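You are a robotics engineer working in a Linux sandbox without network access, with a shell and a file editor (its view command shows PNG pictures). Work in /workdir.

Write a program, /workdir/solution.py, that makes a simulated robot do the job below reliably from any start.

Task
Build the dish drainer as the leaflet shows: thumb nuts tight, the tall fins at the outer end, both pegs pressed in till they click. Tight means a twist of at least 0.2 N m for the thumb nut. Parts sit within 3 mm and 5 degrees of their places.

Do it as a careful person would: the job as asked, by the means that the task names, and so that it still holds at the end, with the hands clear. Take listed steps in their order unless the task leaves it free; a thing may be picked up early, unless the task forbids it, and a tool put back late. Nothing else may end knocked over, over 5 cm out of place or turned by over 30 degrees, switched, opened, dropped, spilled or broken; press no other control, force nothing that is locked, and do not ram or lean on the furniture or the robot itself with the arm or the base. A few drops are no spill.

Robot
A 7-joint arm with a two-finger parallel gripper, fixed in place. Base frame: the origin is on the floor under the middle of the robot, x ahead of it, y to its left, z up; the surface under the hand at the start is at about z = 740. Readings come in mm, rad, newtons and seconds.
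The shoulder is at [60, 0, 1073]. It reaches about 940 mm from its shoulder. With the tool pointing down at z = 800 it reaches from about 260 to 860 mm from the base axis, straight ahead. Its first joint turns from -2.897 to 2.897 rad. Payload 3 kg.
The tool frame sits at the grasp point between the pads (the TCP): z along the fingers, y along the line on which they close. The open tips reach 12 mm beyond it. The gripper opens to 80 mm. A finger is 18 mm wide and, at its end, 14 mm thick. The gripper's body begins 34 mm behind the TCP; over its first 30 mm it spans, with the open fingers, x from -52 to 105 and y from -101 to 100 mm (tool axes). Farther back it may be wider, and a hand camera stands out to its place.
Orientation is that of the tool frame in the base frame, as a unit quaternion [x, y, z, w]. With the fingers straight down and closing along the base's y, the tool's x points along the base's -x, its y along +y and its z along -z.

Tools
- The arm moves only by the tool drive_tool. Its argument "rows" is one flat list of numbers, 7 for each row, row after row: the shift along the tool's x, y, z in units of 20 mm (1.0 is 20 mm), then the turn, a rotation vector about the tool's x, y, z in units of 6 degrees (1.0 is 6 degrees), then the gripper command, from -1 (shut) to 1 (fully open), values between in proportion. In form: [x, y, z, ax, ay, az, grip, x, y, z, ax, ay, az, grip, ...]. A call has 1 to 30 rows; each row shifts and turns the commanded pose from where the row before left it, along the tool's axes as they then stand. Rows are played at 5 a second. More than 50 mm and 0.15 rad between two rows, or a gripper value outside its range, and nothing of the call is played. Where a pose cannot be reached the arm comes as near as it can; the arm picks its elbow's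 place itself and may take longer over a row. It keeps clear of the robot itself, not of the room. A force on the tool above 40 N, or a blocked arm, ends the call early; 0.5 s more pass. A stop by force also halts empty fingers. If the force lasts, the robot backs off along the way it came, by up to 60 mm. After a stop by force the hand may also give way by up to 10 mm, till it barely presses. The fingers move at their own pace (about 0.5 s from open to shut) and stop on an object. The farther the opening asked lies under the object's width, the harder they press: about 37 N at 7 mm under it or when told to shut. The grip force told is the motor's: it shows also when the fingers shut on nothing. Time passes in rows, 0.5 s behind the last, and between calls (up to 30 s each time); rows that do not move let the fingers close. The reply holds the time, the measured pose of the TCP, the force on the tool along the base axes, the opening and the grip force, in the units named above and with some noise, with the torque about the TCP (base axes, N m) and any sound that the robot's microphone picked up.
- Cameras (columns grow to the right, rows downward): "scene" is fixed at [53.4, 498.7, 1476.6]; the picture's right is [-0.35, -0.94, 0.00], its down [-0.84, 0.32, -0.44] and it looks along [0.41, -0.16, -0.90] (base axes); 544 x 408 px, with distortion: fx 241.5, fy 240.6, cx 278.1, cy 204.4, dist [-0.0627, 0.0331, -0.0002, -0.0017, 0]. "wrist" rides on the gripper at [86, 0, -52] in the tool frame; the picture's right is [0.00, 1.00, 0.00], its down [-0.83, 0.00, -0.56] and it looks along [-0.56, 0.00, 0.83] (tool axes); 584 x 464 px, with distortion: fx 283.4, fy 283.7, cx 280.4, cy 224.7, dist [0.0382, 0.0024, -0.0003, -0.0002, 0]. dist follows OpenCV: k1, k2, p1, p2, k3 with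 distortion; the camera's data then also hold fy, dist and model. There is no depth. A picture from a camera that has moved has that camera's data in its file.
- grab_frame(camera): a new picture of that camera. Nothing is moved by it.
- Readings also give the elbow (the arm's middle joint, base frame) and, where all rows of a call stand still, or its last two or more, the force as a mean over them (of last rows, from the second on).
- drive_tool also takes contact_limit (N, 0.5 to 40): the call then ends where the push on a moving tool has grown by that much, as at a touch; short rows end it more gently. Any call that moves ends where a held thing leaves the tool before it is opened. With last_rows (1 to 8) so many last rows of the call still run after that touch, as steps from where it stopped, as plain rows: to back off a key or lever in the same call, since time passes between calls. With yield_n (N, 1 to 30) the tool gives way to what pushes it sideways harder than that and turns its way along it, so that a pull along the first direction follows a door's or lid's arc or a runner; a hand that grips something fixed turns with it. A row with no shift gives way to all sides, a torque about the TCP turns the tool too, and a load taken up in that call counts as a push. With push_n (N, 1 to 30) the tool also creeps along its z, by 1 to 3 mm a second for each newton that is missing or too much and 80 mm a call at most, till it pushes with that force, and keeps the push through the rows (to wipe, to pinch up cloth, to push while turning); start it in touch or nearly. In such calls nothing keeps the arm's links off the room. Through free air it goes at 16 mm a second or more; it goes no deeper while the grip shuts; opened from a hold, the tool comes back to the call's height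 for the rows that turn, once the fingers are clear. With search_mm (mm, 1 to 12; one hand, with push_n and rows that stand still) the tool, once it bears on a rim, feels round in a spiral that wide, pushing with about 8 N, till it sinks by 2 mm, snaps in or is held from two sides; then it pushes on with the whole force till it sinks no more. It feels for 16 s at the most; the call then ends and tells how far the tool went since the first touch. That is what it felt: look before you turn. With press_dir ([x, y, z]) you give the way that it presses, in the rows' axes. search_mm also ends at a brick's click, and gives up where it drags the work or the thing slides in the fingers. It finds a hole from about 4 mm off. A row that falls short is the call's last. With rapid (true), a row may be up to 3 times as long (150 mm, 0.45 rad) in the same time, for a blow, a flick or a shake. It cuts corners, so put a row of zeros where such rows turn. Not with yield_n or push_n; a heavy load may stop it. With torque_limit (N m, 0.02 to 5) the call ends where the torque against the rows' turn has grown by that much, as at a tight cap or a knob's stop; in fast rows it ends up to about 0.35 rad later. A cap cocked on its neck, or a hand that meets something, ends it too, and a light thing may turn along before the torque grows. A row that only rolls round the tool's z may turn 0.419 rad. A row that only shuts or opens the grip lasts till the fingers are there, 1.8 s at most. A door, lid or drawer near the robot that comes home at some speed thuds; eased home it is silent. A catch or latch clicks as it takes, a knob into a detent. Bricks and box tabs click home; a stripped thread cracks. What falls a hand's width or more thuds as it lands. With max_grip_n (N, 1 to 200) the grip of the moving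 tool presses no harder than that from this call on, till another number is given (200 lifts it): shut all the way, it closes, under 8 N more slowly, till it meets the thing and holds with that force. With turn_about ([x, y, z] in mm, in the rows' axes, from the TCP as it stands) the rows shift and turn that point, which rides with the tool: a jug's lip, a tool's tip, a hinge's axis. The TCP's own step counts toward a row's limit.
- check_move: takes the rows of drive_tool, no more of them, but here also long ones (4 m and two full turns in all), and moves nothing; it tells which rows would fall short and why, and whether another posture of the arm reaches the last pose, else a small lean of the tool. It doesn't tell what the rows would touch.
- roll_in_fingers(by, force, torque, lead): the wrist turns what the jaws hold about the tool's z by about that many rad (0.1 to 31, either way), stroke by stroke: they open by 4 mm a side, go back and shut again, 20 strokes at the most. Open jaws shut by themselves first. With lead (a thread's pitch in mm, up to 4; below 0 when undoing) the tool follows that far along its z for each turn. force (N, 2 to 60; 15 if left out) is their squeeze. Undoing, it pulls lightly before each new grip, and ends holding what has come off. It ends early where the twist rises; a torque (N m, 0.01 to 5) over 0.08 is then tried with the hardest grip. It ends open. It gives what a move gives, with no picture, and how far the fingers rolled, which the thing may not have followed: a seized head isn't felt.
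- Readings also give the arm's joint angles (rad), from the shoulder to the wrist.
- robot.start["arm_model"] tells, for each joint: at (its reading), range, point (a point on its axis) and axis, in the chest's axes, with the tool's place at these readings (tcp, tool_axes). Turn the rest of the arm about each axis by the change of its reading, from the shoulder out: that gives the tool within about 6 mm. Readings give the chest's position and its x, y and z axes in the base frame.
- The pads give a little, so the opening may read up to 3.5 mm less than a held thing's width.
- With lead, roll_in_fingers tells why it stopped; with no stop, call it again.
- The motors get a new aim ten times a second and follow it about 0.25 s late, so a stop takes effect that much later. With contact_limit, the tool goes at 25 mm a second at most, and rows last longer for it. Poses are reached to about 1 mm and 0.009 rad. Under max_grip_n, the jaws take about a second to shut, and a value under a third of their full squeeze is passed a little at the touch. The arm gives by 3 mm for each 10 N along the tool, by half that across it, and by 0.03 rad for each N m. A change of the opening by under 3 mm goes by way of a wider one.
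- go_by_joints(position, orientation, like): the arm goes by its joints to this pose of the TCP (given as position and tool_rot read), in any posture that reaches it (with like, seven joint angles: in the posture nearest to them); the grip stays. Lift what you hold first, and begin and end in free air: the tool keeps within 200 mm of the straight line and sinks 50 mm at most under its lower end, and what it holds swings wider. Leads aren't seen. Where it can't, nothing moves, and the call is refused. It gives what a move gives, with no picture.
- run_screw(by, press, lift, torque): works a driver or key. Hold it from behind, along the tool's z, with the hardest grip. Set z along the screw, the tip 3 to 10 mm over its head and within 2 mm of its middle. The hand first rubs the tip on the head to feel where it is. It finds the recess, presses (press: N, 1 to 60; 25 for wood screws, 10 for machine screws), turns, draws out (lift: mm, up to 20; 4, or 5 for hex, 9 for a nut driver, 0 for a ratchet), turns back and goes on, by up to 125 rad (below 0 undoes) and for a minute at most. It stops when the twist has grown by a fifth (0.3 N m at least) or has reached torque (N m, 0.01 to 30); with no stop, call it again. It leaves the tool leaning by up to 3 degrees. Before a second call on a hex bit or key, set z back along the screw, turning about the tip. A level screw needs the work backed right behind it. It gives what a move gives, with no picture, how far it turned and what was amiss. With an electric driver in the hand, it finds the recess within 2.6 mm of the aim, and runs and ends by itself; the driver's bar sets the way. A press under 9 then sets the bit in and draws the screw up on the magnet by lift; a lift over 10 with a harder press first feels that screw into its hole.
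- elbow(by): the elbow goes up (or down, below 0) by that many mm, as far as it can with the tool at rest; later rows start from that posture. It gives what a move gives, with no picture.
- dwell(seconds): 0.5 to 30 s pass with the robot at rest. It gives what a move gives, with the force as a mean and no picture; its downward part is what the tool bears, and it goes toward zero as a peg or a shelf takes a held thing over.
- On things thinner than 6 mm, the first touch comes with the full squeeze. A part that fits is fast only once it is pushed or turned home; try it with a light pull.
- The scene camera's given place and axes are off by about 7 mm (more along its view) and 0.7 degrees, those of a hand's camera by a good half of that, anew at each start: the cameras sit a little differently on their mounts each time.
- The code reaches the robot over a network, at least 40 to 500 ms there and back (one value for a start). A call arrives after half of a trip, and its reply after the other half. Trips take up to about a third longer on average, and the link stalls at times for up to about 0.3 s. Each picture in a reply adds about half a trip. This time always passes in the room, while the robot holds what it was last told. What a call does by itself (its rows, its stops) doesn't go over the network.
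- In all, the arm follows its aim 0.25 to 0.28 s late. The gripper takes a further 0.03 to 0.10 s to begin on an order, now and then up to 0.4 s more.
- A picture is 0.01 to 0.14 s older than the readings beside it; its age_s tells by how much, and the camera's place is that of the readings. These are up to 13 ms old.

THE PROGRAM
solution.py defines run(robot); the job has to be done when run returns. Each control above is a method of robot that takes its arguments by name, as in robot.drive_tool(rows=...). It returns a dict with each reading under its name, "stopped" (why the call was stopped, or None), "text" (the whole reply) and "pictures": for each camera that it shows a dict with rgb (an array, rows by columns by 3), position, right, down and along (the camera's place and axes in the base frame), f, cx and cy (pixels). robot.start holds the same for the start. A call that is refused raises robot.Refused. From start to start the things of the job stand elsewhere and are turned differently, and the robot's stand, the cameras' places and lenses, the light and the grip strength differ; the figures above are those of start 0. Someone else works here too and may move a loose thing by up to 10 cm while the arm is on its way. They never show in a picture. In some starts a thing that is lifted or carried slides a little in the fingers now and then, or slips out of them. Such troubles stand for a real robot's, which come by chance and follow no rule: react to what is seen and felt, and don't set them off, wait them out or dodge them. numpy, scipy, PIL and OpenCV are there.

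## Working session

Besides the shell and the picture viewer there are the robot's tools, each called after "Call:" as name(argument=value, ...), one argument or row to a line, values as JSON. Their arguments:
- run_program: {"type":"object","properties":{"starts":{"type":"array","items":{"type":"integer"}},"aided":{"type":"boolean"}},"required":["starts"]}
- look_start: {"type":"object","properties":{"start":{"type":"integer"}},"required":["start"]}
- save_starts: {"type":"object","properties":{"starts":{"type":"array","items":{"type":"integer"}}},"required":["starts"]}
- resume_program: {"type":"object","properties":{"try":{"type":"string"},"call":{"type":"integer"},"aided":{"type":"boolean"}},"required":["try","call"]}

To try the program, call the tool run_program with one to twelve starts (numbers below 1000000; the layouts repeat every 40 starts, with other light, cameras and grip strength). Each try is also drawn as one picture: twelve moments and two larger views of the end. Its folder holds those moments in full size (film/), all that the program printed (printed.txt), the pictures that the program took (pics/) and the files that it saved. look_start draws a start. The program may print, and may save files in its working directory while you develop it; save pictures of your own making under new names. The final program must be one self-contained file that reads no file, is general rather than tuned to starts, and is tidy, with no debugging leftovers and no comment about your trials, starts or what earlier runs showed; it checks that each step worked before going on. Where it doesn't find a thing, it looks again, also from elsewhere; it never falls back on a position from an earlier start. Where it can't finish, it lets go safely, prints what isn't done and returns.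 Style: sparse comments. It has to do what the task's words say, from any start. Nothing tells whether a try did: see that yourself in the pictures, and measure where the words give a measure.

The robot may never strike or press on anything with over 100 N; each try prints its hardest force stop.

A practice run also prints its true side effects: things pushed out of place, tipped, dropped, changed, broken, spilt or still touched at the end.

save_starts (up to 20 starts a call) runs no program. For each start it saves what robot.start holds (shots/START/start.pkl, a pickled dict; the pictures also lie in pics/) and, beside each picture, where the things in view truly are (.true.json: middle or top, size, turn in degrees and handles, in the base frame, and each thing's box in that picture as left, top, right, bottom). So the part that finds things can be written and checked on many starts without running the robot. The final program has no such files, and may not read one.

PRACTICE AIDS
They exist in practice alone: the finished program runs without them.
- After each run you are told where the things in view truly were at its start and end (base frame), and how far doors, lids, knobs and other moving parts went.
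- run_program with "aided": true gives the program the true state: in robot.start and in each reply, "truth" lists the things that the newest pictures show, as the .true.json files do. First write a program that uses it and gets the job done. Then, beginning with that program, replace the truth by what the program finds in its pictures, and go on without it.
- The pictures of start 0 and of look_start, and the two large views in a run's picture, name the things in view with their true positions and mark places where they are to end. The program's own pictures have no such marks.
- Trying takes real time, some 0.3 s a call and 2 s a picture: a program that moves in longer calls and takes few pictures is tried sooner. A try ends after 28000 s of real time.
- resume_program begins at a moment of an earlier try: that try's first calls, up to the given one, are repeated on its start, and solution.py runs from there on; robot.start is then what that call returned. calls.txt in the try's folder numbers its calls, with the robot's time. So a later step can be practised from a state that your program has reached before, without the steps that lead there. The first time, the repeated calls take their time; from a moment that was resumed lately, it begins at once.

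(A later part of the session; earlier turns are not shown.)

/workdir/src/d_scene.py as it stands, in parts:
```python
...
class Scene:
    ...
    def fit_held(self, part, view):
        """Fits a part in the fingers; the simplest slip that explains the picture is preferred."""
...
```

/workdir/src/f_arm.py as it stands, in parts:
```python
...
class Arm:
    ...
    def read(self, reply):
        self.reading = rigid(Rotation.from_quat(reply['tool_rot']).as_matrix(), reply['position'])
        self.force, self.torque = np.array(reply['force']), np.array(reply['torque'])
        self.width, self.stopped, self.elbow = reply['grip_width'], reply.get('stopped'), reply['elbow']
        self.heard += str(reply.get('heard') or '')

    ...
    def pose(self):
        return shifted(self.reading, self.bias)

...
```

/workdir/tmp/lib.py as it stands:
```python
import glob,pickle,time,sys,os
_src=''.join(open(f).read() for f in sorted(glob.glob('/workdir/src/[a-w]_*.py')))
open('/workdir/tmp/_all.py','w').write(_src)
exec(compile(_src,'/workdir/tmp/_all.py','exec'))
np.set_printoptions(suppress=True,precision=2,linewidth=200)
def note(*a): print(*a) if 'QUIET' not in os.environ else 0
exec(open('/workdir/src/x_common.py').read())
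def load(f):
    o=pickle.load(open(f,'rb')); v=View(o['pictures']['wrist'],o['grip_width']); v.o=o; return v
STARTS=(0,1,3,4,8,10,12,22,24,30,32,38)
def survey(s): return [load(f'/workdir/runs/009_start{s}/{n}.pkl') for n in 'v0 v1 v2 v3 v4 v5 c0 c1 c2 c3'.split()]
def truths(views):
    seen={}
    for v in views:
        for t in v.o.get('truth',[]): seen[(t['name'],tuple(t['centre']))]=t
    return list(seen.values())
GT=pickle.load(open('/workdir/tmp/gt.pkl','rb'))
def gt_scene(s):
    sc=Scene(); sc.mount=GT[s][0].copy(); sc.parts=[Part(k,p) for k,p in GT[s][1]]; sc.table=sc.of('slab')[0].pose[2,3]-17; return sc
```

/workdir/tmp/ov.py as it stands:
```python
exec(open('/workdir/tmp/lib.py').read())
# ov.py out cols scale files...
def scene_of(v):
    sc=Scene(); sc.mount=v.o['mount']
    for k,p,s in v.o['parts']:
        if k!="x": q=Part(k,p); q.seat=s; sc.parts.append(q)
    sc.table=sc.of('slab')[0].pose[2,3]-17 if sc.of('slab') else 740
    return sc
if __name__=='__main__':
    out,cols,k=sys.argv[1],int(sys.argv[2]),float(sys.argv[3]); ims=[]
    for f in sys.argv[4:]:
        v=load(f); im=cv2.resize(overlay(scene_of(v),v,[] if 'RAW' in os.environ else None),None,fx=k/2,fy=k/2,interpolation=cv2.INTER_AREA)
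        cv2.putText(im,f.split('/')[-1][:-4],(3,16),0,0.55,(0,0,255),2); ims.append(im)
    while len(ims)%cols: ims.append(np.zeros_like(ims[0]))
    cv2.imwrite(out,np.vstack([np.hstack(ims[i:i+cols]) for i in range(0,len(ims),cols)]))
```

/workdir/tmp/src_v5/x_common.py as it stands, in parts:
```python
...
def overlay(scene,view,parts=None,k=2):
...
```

Call:
run_program(
  starts=[124,128,129,131,132,143,148,150,153,156,157,163],
  aided=true,
)

```text
start 124: the program ran to its end; ended at 1776 s after 954 calls; force stops 0; side effects: none; picture: runs/029_start124/film.png
truly, at the start (base frame, mm): drainer slab middle [391.0, 440.0, 765.0], turned -38.0 degrees; notched rail middle [158.0, 396.0, 751.0], turned -76.0 degrees; notched rail middle [323.0, 181.0, 751.0], turned -47.0 degrees; tall plate fin middle [194.0, 836.0, 795.0], turned -79.0 degrees; tall plate fin middle [214.0, 736.0, 795.0], turned -79.0 degrees; tall plate fin middle [221.0, 703.0, 795.0], turned -79.0 degrees; short plate fin middle [207.0, 769.0, 779.0], turned -79.0 degrees; short plate fin middle [227.0, 669.0, 779.0], turned -79.0 degrees; cutlery holder middle [801.0, 222.0, 781.0], turned -126.0 degrees; cutlery divider middle [501.0, 185.0, 809.0], turned -51.0 degrees; thumb nut middle [99.0, 597.0, 748.0], turned -82.0 degrees; thumb nut middle [445.0, 23.0, 748.0], turned -130.0 degrees; thumb nut middle [588.0, -56.0, 748.0], turned -75.0 degrees; drying peg middle [536.0, 141.0, 808.0], turned 129.0 degrees; drying peg middle [571.0, 97.0, 808.0], turned 129.0 degrees
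truly, at the end (base frame, mm): drainer slab middle [390.0, 437.0, 765.0], turned -38.0 degrees; notched rail middle [305.0, 447.0, 768.0], turned -38.0 degrees; notched rail middle [360.0, 517.0, 768.0], turned -38.0 degrees; tall plate fin middle [322.0, 490.0, 806.0], turned -38.0 degrees; tall plate fin middle [301.0, 506.0, 806.0], turned -38.0 degrees; tall plate fin middle [279.0, 523.0, 806.0], turned -38.0 degrees; short plate fin middle [387.0, 443.0, 795.0], turned -38.0 degrees; short plate fin middle [364.0, 457.0, 790.0], turned -38.0 degrees; short plate fin middle [343.0, 474.0, 790.0], turned -38.0 degrees; cutlery holder middle [511.0, 391.0, 798.0], turned -38.0 degrees; cutlery divider middle [512.0, 391.0, 812.0], turned -38.0 degrees; thumb nut middle [443.0, 453.0, 787.0], turned -128.0 degrees; thumb nut middle [388.0, 382.0, 787.0], turned -124.0 degrees; drying peg middle [431.0, 353.0, 808.0], turned 158.0 degrees; drying peg middle [490.0, 306.0, 807.0], turned 143.0 degrees; dish drainer leaflet middle [583.0, 621.0, 873.0], turned -41.0 degrees
Trying again: the tall fin slipped out of the fingers.
Trying again: something has been moved.
Not done: short fin

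start 128: the program ran to its end; ended at 1398 s after 882 calls; force stops 0; side effects: none; picture: runs/029_start128/film.png
truly, at the start (base frame, mm): drainer slab middle [591.0, 376.0, 765.0], turned -46.0 degrees; notched rail middle [378.0, 308.0, 751.0], turned 103.0 degrees; notched rail middle [571.0, 76.0, 751.0], turned 137.0 degrees; tall plate fin middle [290.0, 669.0, 795.0], turned -27.0 degrees; tall plate fin middle [381.0, 622.0, 795.0], turned -27.0 degrees; tall plate fin middle [411.0, 606.0, 795.0], turned -27.0 degrees; short plate fin middle [320.0, 653.0, 779.0], turned -27.0 degrees; short plate fin middle [351.0, 638.0, 779.0], turned -27.0 degrees; short plate fin middle [441.0, 591.0, 779.0], turned -27.0 degrees; cutlery holder middle [932.0, 213.0, 781.0], turned 112.0 degrees; cutlery divider middle [634.0, 141.0, 809.0], turned -53.0 degrees; thumb nut middle [231.0, 409.0, 748.0], turned 118.0 degrees; thumb nut middle [290.0, 492.0, 748.0], turned -66.0 degrees; thumb nut middle [669.0, -34.0, 748.0], turned -158.0 degrees; thumb nut middle [751.0, -1.0, 748.0], turned -51.0 degrees; drying peg middle [667.0, 96.0, 808.0], turned 127.0 degrees
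truly, at the end (base frame, mm): drainer slab middle [590.0, 375.0, 765.0], turned -46.0 degrees; notched rail middle [507.0, 396.0, 768.0], turned 134.0 degrees; notched rail middle [573.0, 459.0, 768.0], turned -46.0 degrees; tall plate fin middle [531.0, 437.0, 806.0], turned -46.0 degrees; tall plate fin middle [512.0, 456.0, 806.0], turned -46.0 degrees; tall plate fin middle [494.0, 476.0, 806.0], turned -47.0 degrees; short plate fin middle [568.0, 398.0, 790.0], turned -46.0 degrees; short plate fin middle [549.0, 418.0, 790.0], turned -46.0 degrees; short plate fin middle [586.0, 379.0, 790.0], turned -46.0 degrees; cutlery holder middle [703.0, 310.0, 798.0], turned 134.0 degrees; cutlery divider middle [704.0, 311.0, 812.0], turned -46.0 degrees; thumb nut middle [436.0, 471.0, 787.0], turned 76.0 degrees; thumb nut middle [501.0, 533.0, 787.0], turned -77.0 degrees; thumb nut middle [580.0, 321.0, 787.0], turned 175.0 degrees; thumb nut middle [645.0, 383.0, 787.0], turned -151.0 degrees; drying peg middle [671.0, 230.0, 808.0], turned 133.0 degrees
The drainer is built.

start 129: the program ran to its end; ended at 1214 s after 756 calls; force stops 0; side effects: none; picture: runs/029_start129/film.png
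truly, at the start (base frame, mm): drainer slab middle [573.0, 306.0, 765.0], turned -44.0 degrees; notched rail middle [295.0, 346.0, 751.0], turned -56.0 degrees; notched rail middle [554.0, 131.0, 751.0], turned -50.0 degrees; tall plate fin middle [249.0, 601.0, 795.0], turned -35.0 degrees; tall plate fin middle [333.0, 542.0, 795.0], turned -35.0 degrees; tall plate fin middle [361.0, 523.0, 795.0], turned -35.0 degrees; short plate fin middle [277.0, 581.0, 779.0], turned -35.0 degrees; short plate fin middle [305.0, 562.0, 779.0], turned -35.0 degrees; short plate fin middle [389.0, 503.0, 779.0], turned -35.0 degrees; cutlery holder middle [886.0, 258.0, 781.0], turned 70.0 degrees; cutlery divider middle [771.0, 76.0, 809.0], turned -43.0 degrees; thumb nut middle [146.0, 420.0, 748.0], turned 48.0 degrees; thumb nut middle [115.0, 467.0, 748.0], turned 130.0 degrees; thumb nut middle [611.0, -53.0, 748.0], turned -162.0 degrees; thumb nut middle [697.0, -28.0, 748.0], turned -144.0 degrees; drying peg middle [812.0, 38.0, 808.0], turned 137.0 degrees
truly, at the end (base frame, mm): drainer slab middle [572.0, 304.0, 765.0], turned -44.0 degrees; notched rail middle [488.0, 322.0, 768.0], turned -44.0 degrees; notched rail middle [552.0, 387.0, 768.0], turned 136.0 degrees; tall plate fin middle [510.0, 364.0, 806.0], turned -44.0 degrees; tall plate fin middle [491.0, 382.0, 806.0], turned -44.0 degrees; tall plate fin middle [471.0, 401.0, 806.0], turned -44.0 degrees; short plate fin middle [569.0, 308.0, 790.0], turned -44.0 degrees; short plate fin middle [549.0, 327.0, 790.0], turned -44.0 degrees; short plate fin middle [530.0, 345.0, 790.0], turned -44.0 degrees; cutlery holder middle [688.0, 245.0, 798.0], turned 136.0 degrees; cutlery divider middle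 [688.0, 246.0, 812.0], turned -44.0 degrees; thumb nut middle [626.0, 315.0, 787.0], turned -36.0 degrees; thumb nut middle [414.0, 394.0, 787.0], turned -125.0 degrees; thumb nut middle [564.0, 250.0, 787.0], turned -136.0 degrees; drying peg middle [659.0, 164.0, 807.0], turned 151.0 degrees; drying peg middle [605.0, 215.0, 807.0], turned 166.0 degrees
The drainer is built.

start 131: the program ran to its end; ended at 1338 s after 761 calls; force stops 0; side effects: none; picture: runs/029_start131/film.png
truly, at the start (base frame, mm): drainer slab middle [604.0, 137.0, 765.0], turned -94.0 degrees; notched rail middle [449.0, 351.0, 751.0], turned -99.0 degrees; notched rail middle [413.0, 3.0, 751.0], turned -112.0 degrees; tall plate fin middle [566.0, 575.0, 795.0], turned -62.0 degrees; tall plate fin middle [614.0, 484.0, 795.0], turned -62.0 degrees; tall plate fin middle [629.0, 454.0, 795.0], turned -62.0 degrees; short plate fin middle [582.0, 545.0, 779.0], turned -62.0 degrees; short plate fin middle [598.0, 514.0, 779.0], turned -62.0 degrees; short plate fin middle [645.0, 424.0, 779.0], turned -62.0 degrees; cutlery holder middle [783.0, -199.0, 781.0], turned 143.0 degrees; cutlery divider middle [510.0, -162.0, 809.0], turned -87.0 degrees; thumb nut middle [346.0, 394.0, 748.0], turned 64.0 degrees; thumb nut middle [359.0, 494.0, 748.0], turned -119.0 degrees; thumb nut middle [430.0, -251.0, 748.0], turned 37.0 degrees; thumb nut middle [400.0, -311.0, 748.0], turned -108.0 degrees; drying peg middle [513.0, -218.0, 808.0], turned 93.0 degrees
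truly, at the end (base frame, mm): drainer slab middle [603.0, 136.0, 765.0], turned -95.0 degrees; notched rail middle [563.0, 212.0, 768.0], turned -94.0 degrees; notched rail middle [653.0, 205.0, 768.0], turned -95.0 degrees; tall plate fin middle [610.0, 222.0, 806.0], turned -95.0 degrees; tall plate fin middle [611.0, 248.0, 806.0], turned -95.0 degrees; tall plate fin middle [614.0, 275.0, 806.0], turned -95.0 degrees; short plate fin middle [603.0, 141.0, 790.0], turned -95.0 degrees; short plate fin middle [605.0, 168.0, 790.0], turned -95.0 degrees; short plate fin middle [607.0, 195.0, 790.0], turned -95.0 degrees; cutlery holder middle [630.0, 8.0, 798.0], turned -95.0 degrees; cutlery divider middle [630.0, 8.0, 812.0], turned -95.0 degrees; thumb nut middle [645.0, 101.0, 787.0], turned 33.0 degrees; thumb nut middle [555.0, 108.0, 787.0], turned -98.0 degrees; drying peg middle [549.0, -20.0, 808.0], turned 115.0 degrees; drying peg middle [554.0, 55.0, 808.0], turned 130.0 degrees; dish drainer leaflet middle [827.0, 98.0, 873.0], turned -89.0 degrees
The drainer is built.

start 132: the program ran to its end; ended at 1256 s after 827 calls; force stops 0; side effects: none; picture: runs/029_start132/film.png
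truly, at the start (base frame, mm): drainer slab middle [583.0, 347.0, 765.0], turned -46.0 degrees; notched rail middle [512.0, 589.0, 751.0], turned -40.0 degrees; notched rail middle [417.0, 277.0, 751.0], turned 146.0 degrees; tall plate fin middle [280.0, 641.0, 795.0], turned -40.0 degrees; tall plate fin middle [358.0, 575.0, 795.0], turned -40.0 degrees; tall plate fin middle [384.0, 553.0, 795.0], turned -40.0 degrees; short plate fin middle [306.0, 619.0, 779.0], turned -40.0 degrees; short plate fin middle [332.0, 597.0, 779.0], turned -40.0 degrees; short plate fin middle [410.0, 531.0, 779.0], turned -40.0 degrees; cutlery holder middle [614.0, 79.0, 781.0], turned 87.0 degrees; cutlery divider middle [757.0, 166.0, 809.0], turned -41.0 degrees; thumb nut middle [208.0, 453.0, 748.0], turned -45.0 degrees; thumb nut middle [249.0, 418.0, 748.0], turned 139.0 degrees; thumb nut middle [686.0, -20.0, 748.0], turned 108.0 degrees; thumb nut middle [897.0, 51.0, 748.0], turned -72.0 degrees; drying peg middle [799.0, 129.0, 808.0], turned 139.0 degrees
truly, at the end (base frame, mm): drainer slab middle [581.0, 345.0, 765.0], turned -46.0 degrees; notched rail middle [563.0, 429.0, 768.0], turned -46.0 degrees; notched rail middle [499.0, 367.0, 768.0], turned 134.0 degrees; tall plate fin middle [522.0, 407.0, 806.0], turned -46.0 degrees; tall plate fin middle [503.0, 426.0, 806.0], turned -46.0 degrees; tall plate fin middle [484.0, 446.0, 806.0], turned -46.0 degrees; short plate fin middle [559.0, 369.0, 790.0], turned -46.0 degrees; short plate fin middle [540.0, 388.0, 790.0], turned -46.0 degrees; short plate fin middle [577.0, 349.0, 790.0], turned -46.0 degrees; cutlery holder middle [696.0, 283.0, 798.0], turned -46.0 degrees; cutlery divider middle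 [696.0, 282.0, 812.0], turned -46.0 degrees; thumb nut middle [427.0, 441.0, 787.0], turned -70.0 degrees; thumb nut middle [491.0, 503.0, 787.0], turned 106.0 degrees; thumb nut middle [571.0, 291.0, 787.0], turned 37.0 degrees; thumb nut middle [636.0, 354.0, 787.0], turned 104.0 degrees; drying peg middle [609.0, 255.0, 807.0], turned 149.0 degrees
The drainer is built.

start 143: the program ran to its end; ended at 1385 s after 796 calls; force stops 0; side effects: none; picture: runs/029_start143/film.png
truly, at the start (base frame, mm): drainer slab middle [523.0, 421.0, 765.0], turned -46.0 degrees; notched rail middle [256.0, 374.0, 751.0], turned -46.0 degrees; notched rail middle [474.0, 227.0, 751.0], turned -17.0 degrees; tall plate fin middle [239.0, 751.0, 795.0], turned -29.0 degrees; tall plate fin middle [328.0, 702.0, 795.0], turned -29.0 degrees; tall plate fin middle [358.0, 686.0, 795.0], turned -29.0 degrees; short plate fin middle [268.0, 735.0, 779.0], turned -29.0 degrees; short plate fin middle [298.0, 719.0, 779.0], turned -29.0 degrees; short plate fin middle [388.0, 670.0, 779.0], turned -29.0 degrees; cutlery holder middle [753.0, 255.0, 781.0], turned -153.0 degrees; cutlery divider middle [661.0, 169.0, 809.0], turned -48.0 degrees; thumb nut middle [157.0, 589.0, 748.0], turned 0.0 degrees; thumb nut middle [266.0, 548.0, 748.0], turned -73.0 degrees; thumb nut middle [574.0, 117.0, 748.0], turned -35.0 degrees; thumb nut middle [704.0, -35.0, 748.0], turned -146.0 degrees; drying peg middle [698.0, 128.0, 808.0], turned 132.0 degrees
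truly, at the end (base frame, mm): drainer slab middle [523.0, 419.0, 765.0], turned -46.0 degrees; notched rail middle [440.0, 440.0, 768.0], turned -46.0 degrees; notched rail middle [504.0, 502.0, 768.0], turned 134.0 degrees; tall plate fin middle [463.0, 480.0, 806.0], turned -46.0 degrees; tall plate fin middle [444.0, 499.0, 806.0], turned -46.0 degrees; tall plate fin middle [426.0, 519.0, 806.0], turned -46.0 degrees; short plate fin middle [519.0, 423.0, 790.0], turned -46.0 degrees; short plate fin middle [500.0, 442.0, 790.0], turned -46.0 degrees; short plate fin middle [481.0, 461.0, 790.0], turned -46.0 degrees; cutlery holder middle [637.0, 355.0, 798.0], turned -46.0 degrees; cutlery divider middle [637.0, 355.0, 812.0], turned -46.0 degrees; thumb nut middle [577.0, 427.0, 787.0], turned -69.0 degrees; thumb nut middle [513.0, 365.0, 787.0], turned -27.0 degrees; thumb nut middle [368.0, 514.0, 787.0], turned -111.0 degrees; drying peg middle [605.0, 275.0, 807.0], turned 147.0 degrees; drying peg middle [553.0, 329.0, 807.0], turned 163.0 degrees
The drainer is built.

start 148: the program ran to its end; ended at 1161 s after 751 calls; force stops 0; side effects: none; picture: runs/029_start148/film.png
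truly, at the start (base frame, mm): drainer slab middle [539.0, 387.0, 765.0], turned -48.0 degrees; notched rail middle [316.0, 320.0, 751.0], turned -2.0 degrees; notched rail middle [485.0, 153.0, 751.0], turned -20.0 degrees; tall plate fin middle [197.0, 651.0, 795.0], turned -25.0 degrees; tall plate fin middle [289.0, 608.0, 795.0], turned -25.0 degrees; tall plate fin middle [320.0, 593.0, 795.0], turned -25.0 degrees; short plate fin middle [228.0, 636.0, 779.0], turned -25.0 degrees; short plate fin middle [259.0, 622.0, 779.0], turned -25.0 degrees; short plate fin middle [351.0, 579.0, 779.0], turned -25.0 degrees; cutlery holder middle [839.0, 211.0, 781.0], turned -52.0 degrees; cutlery divider middle [660.0, 81.0, 809.0], turned -23.0 degrees; thumb nut middle [152.0, 409.0, 748.0], turned -56.0 degrees; thumb nut middle [160.0, 506.0, 748.0], turned 158.0 degrees; thumb nut middle [576.0, -14.0, 748.0], turned -169.0 degrees; thumb nut middle [706.0, -114.0, 748.0], turned 6.0 degrees; drying peg middle [712.0, 59.0, 808.0], turned 157.0 degrees
truly, at the end (base frame, mm): drainer slab middle [538.0, 385.0, 765.0], turned -48.0 degrees; notched rail middle [524.0, 469.0, 768.0], turned 132.0 degrees; notched rail middle [457.0, 409.0, 768.0], turned 132.0 degrees; tall plate fin middle [481.0, 449.0, 806.0], turned -48.0 degrees; tall plate fin middle [463.0, 469.0, 806.0], turned -48.0 degrees; tall plate fin middle [445.0, 489.0, 806.0], turned -48.0 degrees; short plate fin middle [517.0, 409.0, 790.0], turned -48.0 degrees; short plate fin middle [499.0, 429.0, 790.0], turned -48.0 degrees; short plate fin middle [535.0, 389.0, 790.0], turned -48.0 degrees; cutlery holder middle [651.0, 318.0, 798.0], turned 132.0 degrees; cutlery divider middle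 [651.0, 318.0, 812.0], turned -48.0 degrees; thumb nut middle [526.0, 331.0, 787.0], turned -112.0 degrees; thumb nut middle [593.0, 392.0, 787.0], turned 109.0 degrees; thumb nut middle [387.0, 486.0, 787.0], turned -123.0 degrees; thumb nut middle [454.0, 546.0, 787.0], turned 41.0 degrees; drying peg middle [615.0, 238.0, 808.0], turned 177.0 degrees
The drainer is built.

start 150: the program ran to its end; ended at 1673 s after 856 calls; force stops 0; side effects: none; picture: runs/029_start150/film.png
truly, at the start (base frame, mm): drainer slab middle [535.0, 458.0, 765.0], turned -46.0 degrees; notched rail middle [314.0, 362.0, 751.0], turned -44.0 degrees; notched rail middle [465.0, 329.0, 751.0], turned -35.0 degrees; tall plate fin middle [268.0, 772.0, 795.0], turned -39.0 degrees; tall plate fin middle [347.0, 708.0, 795.0], turned -39.0 degrees; tall plate fin middle [374.0, 686.0, 795.0], turned -39.0 degrees; short plate fin middle [295.0, 751.0, 779.0], turned -39.0 degrees; short plate fin middle [321.0, 729.0, 779.0], turned -39.0 degrees; short plate fin middle [400.0, 665.0, 779.0], turned -39.0 degrees; cutlery holder middle [870.0, 298.0, 781.0], turned -39.0 degrees; cutlery divider middle [758.0, 224.0, 809.0], turned -28.0 degrees; thumb nut middle [561.0, 128.0, 748.0], turned -62.0 degrees; thumb nut middle [698.0, 38.0, 748.0], turned -145.0 degrees; drying peg middle [807.0, 198.0, 808.0], turned 152.0 degrees; drying peg middle [857.0, 172.0, 808.0], turned 152.0 degrees
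truly, at the end (base frame, mm): drainer slab middle [533.0, 456.0, 765.0], turned -46.0 degrees; notched rail middle [451.0, 477.0, 768.0], turned -46.0 degrees; notched rail middle [515.0, 540.0, 768.0], turned -46.0 degrees; tall plate fin middle [474.0, 518.0, 806.0], turned -45.0 degrees; tall plate fin middle [455.0, 537.0, 806.0], turned -45.0 degrees; tall plate fin middle [436.0, 557.0, 806.0], turned -45.0 degrees; short plate fin middle [511.0, 479.0, 790.0], turned -45.0 degrees; short plate fin middle [492.0, 498.0, 790.0], turned -45.0 degrees; short plate fin middle [530.0, 460.0, 790.0], turned -46.0 degrees; cutlery holder middle [646.0, 392.0, 798.0], turned -46.0 degrees; cutlery divider middle [646.0, 392.0, 812.0], turned -46.0 degrees; thumb nut middle [587.0, 464.0, 787.0], turned 72.0 degrees; thumb nut middle [522.0, 402.0, 787.0], turned -162.0 degrees; drying peg middle [562.0, 366.0, 808.0], turned 179.0 degrees; drying peg middle [614.0, 312.0, 807.0], turned 164.0 degrees; peg holder middle [807.0, 199.0, 758.0], turned -27.0 degrees
Trying again: something has been moved.
The drainer is built.

start 153: the program ran to its end; ended at 1345 s after 851 calls; force stops 0; side effects: none; picture: runs/029_start153/film.png
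truly, at the start (base frame, mm): drainer slab middle [509.0, 477.0, 765.0], turned -51.0 degrees; notched rail middle [307.0, 404.0, 751.0], turned 146.0 degrees; notched rail middle [407.0, 208.0, 751.0], turned -43.0 degrees; tall plate fin middle [185.0, 769.0, 795.0], turned -44.0 degrees; tall plate fin middle [259.0, 699.0, 795.0], turned -44.0 degrees; tall plate fin middle [283.0, 675.0, 795.0], turned -44.0 degrees; short plate fin middle [209.0, 746.0, 779.0], turned -44.0 degrees; short plate fin middle [234.0, 722.0, 779.0], turned -44.0 degrees; short plate fin middle [308.0, 652.0, 779.0], turned -44.0 degrees; cutlery holder middle [825.0, 328.0, 781.0], turned 149.0 degrees; cutlery divider middle [652.0, 251.0, 809.0], turned -38.0 degrees; thumb nut middle [178.0, 539.0, 748.0], turned -118.0 degrees; thumb nut middle [142.0, 656.0, 748.0], turned 102.0 degrees; thumb nut middle [670.0, 142.0, 748.0], turned 42.0 degrees; thumb nut middle [566.0, 179.0, 748.0], turned 137.0 degrees; drying peg middle [696.0, 216.0, 808.0], turned 142.0 degrees
truly, at the end (base frame, mm): drainer slab middle [507.0, 476.0, 765.0], turned -52.0 degrees; notched rail middle [427.0, 505.0, 768.0], turned 128.0 degrees; notched rail middle [497.0, 561.0, 768.0], turned -52.0 degrees; tall plate fin middle [454.0, 544.0, 806.0], turned -52.0 degrees; tall plate fin middle [437.0, 564.0, 806.0], turned -52.0 degrees; tall plate fin middle [421.0, 586.0, 806.0], turned -52.0 degrees; short plate fin middle [487.0, 502.0, 790.0], turned -52.0 degrees; short plate fin middle [470.0, 523.0, 790.0], turned -52.0 degrees; short plate fin middle [504.0, 480.0, 790.0], turned -52.0 degrees; cutlery holder middle [615.0, 402.0, 798.0], turned -52.0 degrees; cutlery divider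 middle [615.0, 403.0, 812.0], turned -51.0 degrees; thumb nut middle [433.0, 642.0, 787.0], turned -153.0 degrees; thumb nut middle [563.0, 479.0, 787.0], turned -77.0 degrees; thumb nut middle [492.0, 423.0, 787.0], turned 40.0 degrees; thumb nut middle [363.0, 586.0, 787.0], turned 164.0 degrees; drying peg middle [575.0, 325.0, 808.0], turned 159.0 degrees
Trying again: the nut slipped out of the fingers.
The drainer is built.

start 156: the program ran to its end; ended at 1374 s after 736 calls; force stops 0; side effects: none; picture: runs/029_start156/film.png
truly, at the start (base frame, mm): drainer slab middle [545.0, 285.0, 765.0], turned -44.0 degrees; notched rail middle [327.0, 250.0, 751.0], turned 138.0 degrees; notched rail middle [399.0, 104.0, 751.0], turned -47.0 degrees; tall plate fin middle [218.0, 615.0, 795.0], turned -63.0 degrees; tall plate fin middle [264.0, 524.0, 795.0], turned -63.0 degrees; tall plate fin middle [280.0, 494.0, 795.0], turned -63.0 degrees; short plate fin middle [233.0, 584.0, 779.0], turned -63.0 degrees; short plate fin middle [295.0, 463.0, 779.0], turned -63.0 degrees; cutlery holder middle [843.0, 180.0, 781.0], turned 120.0 degrees; cutlery divider middle [569.0, 55.0, 809.0], turned -44.0 degrees; thumb nut middle [205.0, 399.0, 748.0], turned -149.0 degrees; thumb nut middle [110.0, 423.0, 748.0], turned 135.0 degrees; thumb nut middle [551.0, -58.0, 748.0], turned 38.0 degrees; thumb nut middle [810.0, -108.0, 748.0], turned -86.0 degrees; drying peg middle [609.0, 15.0, 808.0], turned 136.0 degrees; drying peg middle [649.0, -24.0, 808.0], turned 136.0 degrees
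truly, at the end (base frame, mm): drainer slab middle [544.0, 284.0, 765.0], turned -44.0 degrees; notched rail middle [460.0, 302.0, 768.0], turned 136.0 degrees; notched rail middle [523.0, 366.0, 768.0], turned 137.0 degrees; tall plate fin middle [482.0, 343.0, 806.0], turned -44.0 degrees; tall plate fin middle [462.0, 362.0, 806.0], turned -44.0 degrees; tall plate fin middle [443.0, 380.0, 806.0], turned -44.0 degrees; short plate fin middle [540.0, 288.0, 790.0], turned -44.0 degrees; short plate fin middle [520.0, 306.0, 790.0], turned -44.0 degrees; short plate fin middle [501.0, 325.0, 790.0], turned -44.0 degrees; cutlery holder middle [660.0, 225.0, 798.0], turned -44.0 degrees; cutlery divider middle [660.0, 225.0, 812.0], turned -44.0 degrees; thumb nut middle [598.0, 294.0, 787.0], turned 141.0 degrees; thumb nut middle [536.0, 229.0, 787.0], turned 29.0 degrees; thumb nut middle [386.0, 373.0, 787.0], turned -62.0 degrees; drying peg middle [631.0, 143.0, 807.0], turned 152.0 degrees; drying peg middle [577.0, 195.0, 808.0], turned 166.0 degrees
Trying again: the rail slipped out of the fingers.
The drainer is built.

start 157: the program ran to its end; ended at 1300 s after 758 calls; force stops 0; side effects: none; picture: runs/029_start157/film.png
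truly, at the start (base frame, mm): drainer slab middle [541.0, 342.0, 765.0], turned -41.0 degrees; notched rail middle [403.0, 174.0, 751.0], turned -50.0 degrees; notched rail middle [474.0, 192.0, 751.0], turned -43.0 degrees; tall plate fin middle [260.0, 674.0, 795.0], turned -55.0 degrees; tall plate fin middle [319.0, 590.0, 795.0], turned -55.0 degrees; tall plate fin middle [338.0, 562.0, 795.0], turned -55.0 degrees; short plate fin middle [280.0, 646.0, 779.0], turned -55.0 degrees; short plate fin middle [299.0, 618.0, 779.0], turned -55.0 degrees; short plate fin middle [358.0, 534.0, 779.0], turned -55.0 degrees; cutlery holder middle [870.0, 169.0, 781.0], turned -131.0 degrees; cutlery divider middle [727.0, 125.0, 809.0], turned -35.0 degrees; thumb nut middle [229.0, 468.0, 748.0], turned -59.0 degrees; thumb nut middle [71.0, 472.0, 748.0], turned 124.0 degrees; thumb nut middle [721.0, 29.0, 748.0], turned 67.0 degrees; thumb nut middle [510.0, 34.0, 748.0], turned -128.0 degrees; drying peg middle [773.0, 93.0, 808.0], turned 145.0 degrees
truly, at the end (base frame, mm): drainer slab middle [540.0, 341.0, 765.0], turned -41.0 degrees; notched rail middle [455.0, 354.0, 768.0], turned -41.0 degrees; notched rail middle [514.0, 422.0, 768.0], turned 140.0 degrees; tall plate fin middle [474.0, 396.0, 806.0], turned -41.0 degrees; tall plate fin middle [454.0, 414.0, 806.0], turned -41.0 degrees; tall plate fin middle [433.0, 432.0, 806.0], turned -41.0 degrees; short plate fin middle [515.0, 362.0, 790.0], turned -41.0 degrees; short plate fin middle [494.0, 379.0, 790.0], turned -41.0 degrees; short plate fin middle [535.0, 344.0, 790.0], turned -41.0 degrees; cutlery holder middle [658.0, 288.0, 798.0], turned 139.0 degrees; cutlery divider middle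 [658.0, 288.0, 812.0], turned -41.0 degrees; thumb nut middle [534.0, 286.0, 787.0], turned -110.0 degrees; thumb nut middle [377.0, 421.0, 787.0], turned 73.0 degrees; thumb nut middle [593.0, 354.0, 787.0], turned 12.0 degrees; thumb nut middle [435.0, 489.0, 787.0], turned -90.0 degrees; drying peg middle [634.0, 205.0, 808.0], turned 154.0 degrees
The drainer is built.

start 163: the program ran to its end; ended at 1648 s after 804 calls; force stops 0; side effects: none; picture: runs/029_start163/film.png
truly, at the start (base frame, mm): drainer slab middle [538.0, -8.0, 765.0], turned -87.0 degrees; notched rail middle [363.0, 113.0, 751.0], turned 95.0 degrees; notched rail middle [358.0, -243.0, 751.0], turned -91.0 degrees; tall plate fin middle [571.0, 429.0, 795.0], turned -106.0 degrees; tall plate fin middle [543.0, 331.0, 795.0], turned -106.0 degrees; tall plate fin middle [533.0, 299.0, 795.0], turned -106.0 degrees; short plate fin middle [562.0, 397.0, 779.0], turned -106.0 degrees; short plate fin middle [552.0, 364.0, 779.0], turned -106.0 degrees; short plate fin middle [524.0, 266.0, 779.0], turned -106.0 degrees; cutlery holder middle [692.0, -393.0, 781.0], turned 170.0 degrees; cutlery divider middle [433.0, -269.0, 809.0], turned -59.0 degrees; thumb nut middle [337.0, 259.0, 748.0], turned -20.0 degrees; thumb nut middle [336.0, 352.0, 748.0], turned 175.0 degrees; thumb nut middle [316.0, -329.0, 748.0], turned 111.0 degrees; thumb nut middle [348.0, -454.0, 748.0], turned -162.0 degrees; drying peg middle [462.0, -317.0, 808.0], turned 121.0 degrees
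truly, at the end (base frame, mm): drainer slab middle [536.0, -9.0, 765.0], turned -88.0 degrees; notched rail middle [489.0, 62.0, 768.0], turned 92.0 degrees; notched rail middle [578.0, 65.0, 768.0], turned 92.0 degrees; tall plate fin middle [533.0, 77.0, 806.0], turned -88.0 degrees; tall plate fin middle [532.0, 104.0, 806.0], turned -88.0 degrees; tall plate fin middle [531.0, 131.0, 806.0], turned -88.0 degrees; short plate fin middle [536.0, -4.0, 790.0], turned -87.0 degrees; short plate fin middle [535.0, 23.0, 790.0], turned -88.0 degrees; short plate fin middle [534.0, 50.0, 790.0], turned -87.0 degrees; cutlery holder middle [579.0, -133.0, 798.0], turned -88.0 degrees; cutlery divider middle [578.0, -132.0, 812.0], turned -87.0 degrees; thumb nut middle [574.0, 169.0, 787.0], turned -62.0 degrees; thumb nut middle [493.0, -43.0, 787.0], turned 92.0 degrees; thumb nut middle [484.0, 165.0, 787.0], turned 160.0 degrees; thumb nut middle [583.0, -39.0, 787.0], turned -126.0 degrees; drying peg middle [499.0, -96.0, 808.0], turned 138.0 degrees
Trying again: the nut slipped out of the fingers.
The drainer is built.
```

```bash
cd /workdir; python3 tmp/sm.py 029 | cut -c1-150 | grep -v "^   .* elbow" | head -150; python3 tmp/jd.py 029; grep -h elbow runs/029*/log.txt | awk 'NR%6==0' | head -30;  grep -c elbow runs/029*/log.txt | tr '\n' ' '
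```

```text
== 029_start124 1775 END
   nut  077  176 in hand 0.15 0.10 0.80 0.12 0.70 [-0.1 0 3.8 0 0.2 0 ]
   tall fi 504 904 SLIP [219.9 704.3 867.9]
   tall fi 520  931 fallen tall fin [219 703 796] up [0 0 10] 0.87 0.66
   tall fi 566 1013 in hand 0.55 0.53 0.79 0.29 0.67 [ 0 0.1 13.1 0 0 0 ]
   short f 577 1032 GONE short fin [226.2 670.9 779.3]
   short f 577 1032 GONE short fin [206 770.7 779.1]
   short f 577 1032 GONE short fin [199.9 800.1 778.9]
   short f 577 1032 GONE rack [210.1 754.2 752.2]
   short f 584 1043 rack [202.9 779.4 752.1] ['s', 's', 's']
   short f 620 1112 in hand 0.44 0.49 0.78 0.51 0.77 [ 1.5 0.2 5.6 0 0.3 0.1]
   short f 643 1152 in hand 0.39 0.36 0.62 0.51 0.81 [ 3 0.2 8.6 -0.1 -2.4 0.2]
   peg  755 1332 sits short fin [ 2.3 0.5 0 0 -3.1 -0.2] 0.89
   peg  762 1346 sits short fin [-1.2 0.5 6 -0.2 0.4 -0.6] 0.78
   peg  768 1357 sits short fin [-0.1 0.5 4.7 -0.1 -0.3 -0.1] 0.67
   peg  768 1357 WARN nudge short fin [ 0.1 -0.2 0 ] True
   peg  780 1385 sits short fin [-0.1 0.9 4.2 -0.2 -0.3 0 ] 0.70
   peg  780 1385 WARN nudge short fin [ 0.1 -0.2 0 ] True
   peg  792 1412 sits short fin [ 0 1.2 2.6 0 -0.3 -0.1] 0.68
   peg  792 1412 WARN nudge short fin [ 0.1 -0.2 0 ] True
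   peg  804 1440 sits short fin [ 0.4 1.3 2.6 -0.1 -0.9 -0.2] 0.69
   peg  804 1440 WARN not seated short fin
   peg  817 1475 fallen short fin [386 444 795] up [ 0.1 -1 10 ] 0.92 0.73
   peg  817 1475 WARN there short fin
   peg  830 1501 sits short fin [ 2.4 0.4 0.1 0.1 -3.3 -0.2] 0.92
   peg  836 1514 sits short fin [-1.2 1 2.9 -0.2 0 -0.6] 0.79
   peg  842 1526 sits short fin [-1.3 1.2 2.5 0 0.9 -0.2] 0.72
   peg  842 1526 WARN nudge short fin [-0.5 0.3 0 ] True
   peg  855 1554 sits short fin [ 0.3 1.2 2.8 0 -1.2 -0.3] 0.71
   peg  855 1554 WARN nudge short fin [ 0.7 -0.6 0 ] True
   peg  867 1582 sits short fin [ 0.2 1.2 2.6 0 -0.6 -0.2] 0.68
   peg  867 1582 WARN nudge short fin [ 0.3 -0.3 0 ] True
   peg  879 1609 sits short fin [-1.2 1.3 2.5 0 1.3 -0.2] 0.68
   peg  879 1609 WARN not seated short fin
   peg  891 1638 fallen short fin [386 444 795] up [ 0 -1 10] 0.92 0.71
   peg  891 1638 WARN there short fin
   peg  905 1666 sits short fin [ 2.5 0.6 -0.4 0 -3.2 -0.1] 0.91
   peg  911 1679 sits short fin [-0.4 0.3 5.9 -0.2 0.8 -0.7] 0.79
   peg  918 1693 sits short fin [-1.1 1.2 2.5 -0.1 1.1 -0.2] 0.69
   peg  918 1693 WARN nudge short fin [-0.7 0.4 0 ] True
   peg  930 1720 sits short fin [ 0.4 0.6 4.2 -0.2 -1.1 -0.1] 0.72
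   peg  930 1720 WARN nudge short fin [ 0.6 -0.7 0 ] True
   peg  942 1748 sits short fin [ 0.2 0.5 4.8 -0.1 -0.3 -0.2] 0.71
   peg  942 1748 WARN nudge short fin [ 0.1 -0.3 0 ] True
   peg  954 1775 sits short fin [ 0.1 0.3 4.9 -0.1 -0.4 -0.1] 0.68
   peg  954 1775 WARN not seated short fin
== 029_start128 1398 END
   short f 656 1027 sits short fin [-2.2 0.3 5.9 0 4 -0.1] 0.86
   short f 662 1036 sits short fin [ 1.3 0.5 5 0 0.4 -0.1] 0.85
   short f 662 1036 WARN nudge short fin [-0.2 0.3 0 ] True
   short f 674 1062 sits short fin [-1.3 0.4 1 0 3.7 -0.1] 0.84
   short f 674 1062 WARN nudge short fin [-1.9 2 0 ] True
   short f 706 1122 sits short fin [-2.8 0.7 1.6 0 3.4 0 ] 0.89
   short f 712 1131 sits short fin [-0.8 0.4 5.4 -0.1 2.6 -0.1] 0.82
   short f 712 1131 WARN nudge short fin [-1.4 1.5 0 ] True
   short f 734 1191 down [ 0.2 -0.4 4.7] [-0.3 0.5 -1.3] in row 6: the force on the tool 
   short f 758 1210 sits short fin [-2.4 0.3 1.4 0 4.7 -0.2] 0.80
   short f 764 1219 sits short fin [-1.8 0.4 1.4 -0.1 4.2 -0.1] 0.80
   short f 764 1219 WARN nudge short fin [-2.2 2.4 0 ] True
== 029_start129 1214 END
   holder  632 1065 down [1.6 1 0.1] [-0.2 -0.5 0.2] in row 8: the force on the tool 
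   divider 660 1100 down [ 0.5 1.2 78.9] [-0.3 0.1 0 ] in row 5: the force on the tool 
== 029_start131 1338 END
== 029_start132 1256 END
== 029_start143 1384 END
   divider 707 1277 down [1 0.2 0.8] [-0.1 1.2 0.6] in row 13: the force on the tool
== 029_start148 1161 END
== 029_start150 1672 END
   rail  041  120 GONE rail [463.6 329.1 751.4]
   rail  054  161 fallen rail [396 294 751] up [ 0 0 10] 0.91 0.98
   short f 678 1360 down [-0.2 -0.3 -0.5] [0 0.9 0.5] in row 6: the force on the tool 
   short f 727 1452 down [ 0.1 -1.2 5.8] [0.1 1.1 1.1] in row 6: the force on the tool 
== 029_start153 1345 END
   nut  451 707 SLIP [139.6 651.7 843.5]
   nut  469  734 fallen nut [117 682 748] up [ 0 0 -10] 0.94 1.01
   nut  473  759 to None [309 407 756] up [ 1 0 -0.3] tool [ 31 -26 42]
   nut  498  799 fallen nut [315 405 752] up [-10 0 -0] 0.90 0.84
   nut  502  821 to None [417 261 742] up [-0.3 0 1 ] tool [ 24 -20 45]
   nut  527  860 fallen nut [418 260 748] up [0 0 10] 0.95 1.08
== 029_start156 1373 END
   rail  025 90 SLIP [444 297.2 831.3]
   rail  043  127 fallen rail [353 263 751] up [0 0 10] 0.95 1.02
   nut  199  428 in hand 0.03 0.05 0.83 0.14 0.76 [-0.1 0 2.6 0 0.3 0 ]
   tall fi 514 1010 down [ 0.1 -0.7 11.3] [0.4 0.9 0.4] in row 4: the force on the tool 
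== 029_start157 1300 END
   rail  031  109 down [ 0.6 0.1 -0.1] [-0.7 -1 11 ] 
== 029_start163 1647 END
   nut  066 195 SLIP [505.6 35.6 905.4]
   nut  084  228 fallen nut [493 -74 770] up [-10 0 -0] 0.81 0.64
   nut  088  255 to None [ 364 -145 742] up [-0.3 0 1 ] tool [ 56 -40 28]
   nut  114  308 fallen nut [ 366 -144 748] up [0 0 10] 0.92 1.04
   holder  703 1461 seen 0.83 [-4.3 -0.4 -0.4 0 0 2.1]
   divider 729 1511 in hand 0.69 0.63 0.86 0.64 0.79 [-0.2 0.1 12 -0.1 0.1 0.1]
029_start124 16 short2 [-1.5  2.8  5.5] t6 y0
029_start128 15 
029_start129 15 
029_start131 15 
029_start132 15 
029_start143 15 
029_start148 15 
029_start150 16 
029_start153 15 
029_start156 16 
029_start157 15 
029_start163 15 
1652   elbow 29 -> 8 [-0.1  1.  -0.1  0.  -0.  -0. ] None
 346   elbow 34 -> 4 [ 0.  -0.2 -0.2  0.1  0.  -0. ] None
 776   elbow 29 -> 7 [ 0.2 -0.2 -0.7  0.1 -0.   0. ] None
runs/029_start124/log.txt:7 runs/029_start128/log.txt:0 runs/029_start129/log.txt:1 runs/029_start131/log.txt:0 runs/029_start132/log.txt:1 runs/029_start143/log.txt:1 runs/029_start148/log.txt:2 runs/029_start150/log.txt:0 runs/029_start153/log.txt:2 runs/029_start156/log.txt:1 runs/029_start157/log.txt:1 runs/029_start163/log.txt:2 
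```

```bash
cd /workdir; awk '$1>=1040 && $1<=1200' runs/029_start124/log.txt | cut -c1-150; echo; awk '/pick short/{f=1} /pick holder/{f=0} f' runs/029_start128/log.txt | cut -c1-150 | grep -v "\[p0"
```

```text
1040   [p0582]
1043   [p0584]
1043   rack [202.9 779.4 752.1] ['s', 's', 's']
1043 pick short fin [220.1 696.1 779. ] w 10 at [ 0.  0. 62.] tool [-66.   0.  -0.] cost 0
1054   [p0586]
1054   seen 1.00 [-0.2  0.5  0.   0.  -0.   0. ]
1057   [p0588]
1057   seen 0.99 [-0.  -0.7 -0.  -0.   0.  -0. ]
1061   width 9.4 [ 0.   0.1 -0.3] [ 0.1 -0.4  0.5  0.  -0.1 -0.3] None
1064   to slab [340. 476. 763.] up [-0.2  0.   1. ] tool [-6.  9. -1.]
1068   [p0594]
1068   in hand 0.97 0.93 0.87 0.89 0.81 [-0.1  0.1  0.3 -0.1  0.1  0.2]
1068   slab [ 0.2 -0.4 -0. ] 0.98 124
1074   down [ 0.2  0.3 14.1] [-0.3 -0.8  0.2] in row 6: the force on the tool 
1076   down [ 0.1 -0.  13.6] [-0.6 -1.2  0.3] in row 3: the force on the tool 
1079   down [ 0.2  0.3 14.1] [ 0.2 -0.5  0.1] in row 4: the force on the tool 
1084   down [ 0.2 -0.4  0. ] [ 0.3  0.4 -0.5] in row 11: the force on the tool
1091   [p0610]
1091   slab [-0.   0.2 -0. ] 0.98 128
1091   sits short fin [-1.2  0.6  0.5 -0.   0.2 -0.1] 0.83
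1091 pick short fin [199.6 796.1 779.1] w 10 at [ 0.  0. 62.] tool [-69. -11.  -4.] cost 1
1096   [p0612]
1096   seen 0.98 [ 0.1 -0.1 -0.  -0.  -0.  -0.1]
1098   [p0614]
1098   seen 1.00 [-0.2  0.9 -0.  -0.  -0.   0. ]
1103   width 9.3 [ 0.9 -0.4 -0.1] [-0.6  0.4 -0.5 -0.1 -0.   0.2] None
1106   to slab [362. 459. 762.] up [-0.1  0.   1. ] tool [ -5.   6. -12.]
1112   [p0620]
1112   in hand 0.44 0.49 0.78 0.51 0.77 [ 1.5  0.2  5.6 -0.   0.3  0.1]
1112   slab [-0.  -0.1 -0. ] 0.90 91
1119   down [-0.3  0.7  4.7] [ 0.2 -1.1  0.2] in row 11: the force on the tool
1120   down [-0.3  0.7  4.2] [ 1.1 -0.4 -0.3] in row 3: the force on the tool 
1124   down [-0.2  0.4 -2. ] [0.1 0.3 2.7] 
1130   [p0633]
1130   slab [-0.   0.3 -0. ] 0.93 150
1130   sits short fin [-1.1  0.3  0.3  0.  -0.  -0. ] 0.81
1130 pick short fin [192.8 829.4 779.1] w 10 at [ 0.  0. 62.] tool [-70.   6. -17.] cost 6
1135   [p0635]
1135   seen 0.82 [-0.   0.3 -0.  -0.   0.   0.1]
1138   [p0637]
1138   seen 0.84 [ 0.1 -0.2 -0.  -0.   0.   0.1]
1142   width 9.8 [-0.1  0.7  3.3] [ 1.1  1.2 -2.2  0.7  0.1 -0.5] None
1146   to slab [384. 442. 762.] up [-0.1  0.   1. ] tool [-1.  7. -0.]
1152   [p0643]
1152   in hand 0.39 0.36 0.62 0.51 0.81 [ 3.   0.2  8.6 -0.1 -2.4  0.2]
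1152   slab [ 0.2 -0.4  0. ] 0.98 186
1160   down [0.1 1.2 2.4] [0.2 0.1 1.2] in row 13: the force on the tool
1165   [p0652]
1165   slab [-0.1  0.2 -0. ] 1.00 228
1165   sits short fin [-2.1  1.   0.5 -0.1  0.1 -0.3] 0.75
1165 pick holder [801.2 224.9 781.1] w 58 at [ 0.  0. 70.] tool [37. -0. -0.] cost 0
1170   [p0654]
1170   seen 0.87 [-2.4  0.3 -0.  -0.   0.   0.3]
1173   [p0656]
1173   seen 0.87 [-0.1  0.2  0.  -0.   0.   0. ]
1178   width 57.9 [ 1.4 -0.3  0.4] [ 0.5  1.2 -0.6 -0.1  0.1 -0.2] None
1181   to slab [510. 391. 757.] up [0. 0. 1.] tool [101.  -0.  -0.]
1185   [p0662]
1185   in hand 0.59 0.55 0.49 0.52 0.42 [-0.1  0.1  0.6 -0.   0.3  0.1]
1185   slab [-0.   0.1  0. ] 0.95 131
1192   down [-0.3 -0.5 -0. ] [-0.2 -0.1 -0.1] in row 8: the force on the tool 
1196   [p0670]
1196   slab [ 0.2  0.2 -0. ] 0.95 177
1196   sits holder [-0.3 -0.7  0.2  0.1 -0.1 -0. ] 0.80
1196 pick divider [499.8 185.8 809.1] w 5 at [ 0.  0. 94.] tool [17.  0. -0.] cost 0

 991 pick short fin [352.  638.7 779.7] w 10 at [ 0.  0. 62.] tool [-3. -0.  0.] cost 0
 996   seen 1.00 [ 0.   0.3 -0.   0.  -0.   0. ]
 999   seen 0.99 [ 0.2 -0.8 -0.  -0.   0.   0. ]
1003   width 9.5 [-1.8 -0.9  0.7] [-1.5 -0.3  0.3 -0.1 -0.1  0.1] None
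1005   to slab [549. 419. 764.] up [-0.2  0.   1. ] tool [4. 9. 1.]
1010   in hand 0.96 0.93 0.88 0.87 0.81 [-0.1  0.1  0.5  0.   0.1 -0. ]
1010   slab [-0.   0.1  0. ] 0.93 114
1016   down [-0.4  0.8  4. ] [-0.5 -1.4 -0.5] in row 10: the force on the tool
1018   down [-0.2  0.7  3.8] [-1.  -0.2  0.4] in row 4: the force on the tool 
1021   down [0.5 0.1 0.8] [ 1.  0. -1.] in row 6: the force on the tool 
1027   slab [ 0.2  0.1 -0. ] 0.99 121
1027   sits short fin [-2.2  0.3  5.9 -0.   4.  -0.1] 0.86
1036   sits short fin [ 1.3  0.5  5.   0.   0.4 -0.1] 0.85
1036   WARN nudge short fin [-0.2  0.3 -0. ] True
1048   touch [ 0.5 -0.6  0.7] [-0.9 -0.2  0. ]
1051   dragged [ 0.1 -0.7 -4. ] [-2.1 -1.6  6.6] None
1062   sits short fin [-1.3  0.4  1.  -0.   3.7 -0.1] 0.84
1062   WARN nudge short fin [-1.9  2.  -0. ] True
1073   touch [-0.8  0.9  0.4] [-1.4 -0.2  1. ]
1076   dragged [-2.6  3.4 -0.4] [-1.5 -1.   5.3] None
1089   sits short fin [-1.2  0.6  0.3 -0.   0.2 -0.1] 0.88
1089 pick short fin [321.9 654.3 779.8] w 10 at [ 0.  0. 62.] tool [-6. -0.  0.] cost 0
1093   seen 1.00 [-0.1 -0.5 -0.  -0.  -0.  -0. ]
1096   seen 1.00 [-0.2  0.2 -0.   0.   0.   0.1]
1100   width 9.3 [ 0.3  0.4 -0.7] [-0.3  0.4 -1.1 -0.2  0.1  0. ] None
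1103   to slab [568. 399. 762.] up [-0.1  0.   1. ] tool [6. 7. 1.]
1108   in hand 0.87 0.86 0.83 0.79 0.76 [0.1 0.1 0.  0.  0.1 0.1]
1108   slab [0.3 0.1 0. ] 0.99 159
1114   down [-0.3  1.1  4. ] [ 1.1 -0.4 -1.9] in row 12: the force on the tool
1116   down [-0.1  0.8  1.8] [ 0.4  0.5 -1.2] in row 4: the force on the tool 
1122   slab [ 0.1  0.1 -0. ] 0.99 165
1122   sits short fin [-2.8  0.7  1.6  0.   3.4  0. ] 0.89
1131   sits short fin [-0.8  0.4  5.4 -0.1  2.6 -0.1] 0.82
1131   WARN nudge short fin [-1.4  1.5 -0. ] True
1142   touch [ 0.1  0.3 -2.2] [0.3 0.  0. ]
1145   dragged [-2.   2.5 -4.8] [-1.9 -1.3  4.7] None
1156   sits short fin [-0.4  0.3  1.1 -0.   0.6  0. ] 0.85
1156 pick short fin [442.5 591.8 779.8] w 10 at [ 0.  0. 62.] tool [6. 0. 0.] cost 0
1160   seen 1.00 [ 0.2 -0.2 -0.   0.   0.  -0.1]
1162   seen 1.00 [-0.   0.2 -0.  -0.  -0.  -0.1]
1166   width 9.3 [-0.8 -0.2 -0.3] [-0.6  0.1  0.4 -0.1 -0.1 -0.3] None
1169   to slab [587. 380. 762.] up [-0.1  0.   1. ] tool [9. 7. 1.]
1174   in hand 0.91 0.93 0.83 0.83 0.76 [ 1.1  0.1  0.2 -0.  -1.1  0.1]
1174   slab [0.3 0.1 0. ] 0.97 168
1180   down [-0.8 -1.1  8.4] [ 0.5 -0.8  0.1] in row 9: the force on the tool 
1182   down [-0.2  0.6  3.8] [ 1.   0.6 -1.7] in row 6: the force on the tool 
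1185   down [0.6 0.5 5.9] [ 0.6  0.6 -2.6] in row 3: the force on the tool 
1188   down [-0.5  1.2  7. ] [ 0.5 -1.8  0.6] in row 4: the force on the tool 
1191   down [ 0.2 -0.4  4.7] [-0.3  0.5 -1.3] in row 6: the force on the tool 
1194   down [-1.3  1.2  7. ] [0.2 0.  0.9] in row 4: the force on the tool 
1200   search
1200   down [-1.3  0.1  5.5] [ 1.1  0.5 -0.5] in row 5: it sank and bears agai
1204   search
1204   down [-0.4 -0.3 -2.6] [ 0.2  0.2 -0.4] in row 5: it sank and bears agai
1210   slab [-0.1  0.  -0. ] 0.99 180
1210   sits short fin [-2.4  0.3  1.4  0.   4.7 -0.2] 0.80
1219   sits short fin [-1.8  0.4  1.4 -0.1  4.2 -0.1] 0.80
1219   WARN nudge short fin [-2.2  2.4 -0. ] True
1230   touch [0.1 0.6 0.2] [-0.7 -0.6  0.4]
1233   dragged [-2.1  3.2 -0.6] [-1.9 -2.3  6.1] None
1245   sits short fin [-1.2  0.3  0.9 -0.   0.3 -0.1] 0.86
```

```bash
cd /workdir; cat > tmp/q.py <<'E'
__name__='x'; exec(open('/workdir/tmp/ov.py').read())
ims=[]
for f in ('p0637','p0643','p0652','p0762','p0768','p0817'):
    v=load(f'runs/029_start124/{f}.pkl'); sc=scene_of(v)
    if v.o['held'] is not None:
        p=sc.parts[v.o['held']]; sc.fit_held(p,v); v.carried[p]=p.pose; print(p.middle,p.pose[2,:3])
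    print(f,[(t['centre'],t['tilt'],t['yaw']) for t in v.o['truth'] if 'short' in t['name']])
    ims.append(cv2.resize(overlay(sc,v),None,fx=.55,fy=.55,interpolation=cv2.INTER_AREA))
cv2.imwrite('tmp/o.png',np.vstack([np.hstack(ims[:3]),np.hstack(ims[3:])]))
E
python3 tmp/q.py
```

```text
p0637 [([194.0, 828.0, 779.0], 0, -79.0), ([343.0, 474.0, 790.0], 0, -38.0)]
  in hand 0.39 0.36 0.62 0.51 0.81 [ 3.   0.2  8.6 -0.1 -2.4  0.2]
[383.92 438.62 829.25] [-0.12  0.04  0.99]
p0643 [([386.0, 438.0, 832.0], 7, -38.0), ([364.0, 457.0, 790.0], 0, -38.0), ([343.0, 474.0, 790.0], 0, -38.0)]
p0652 [([387.0, 442.0, 795.0], 6, -38.0), ([364.0, 457.0, 790.0], 0, -38.0), ([343.0, 474.0, 790.0], 0, -38.0)]
p0762 [([387.0, 443.0, 795.0], 6, -38.0), ([364.0, 457.0, 790.0], 0, -38.0), ([343.0, 474.0, 790.0], 0, -38.0)]
p0768 [([387.0, 443.0, 795.0], 6, -38.0), ([364.0, 457.0, 790.0], 0, -38.0), ([343.0, 474.0, 790.0], 0, -38.0)]
p0817 [([387.0, 443.0, 795.0], 6, -38.0), ([364.0, 457.0, 790.0], 0, -38.0), ([343.0, 474.0, 790.0], 0, -38.0)]
```

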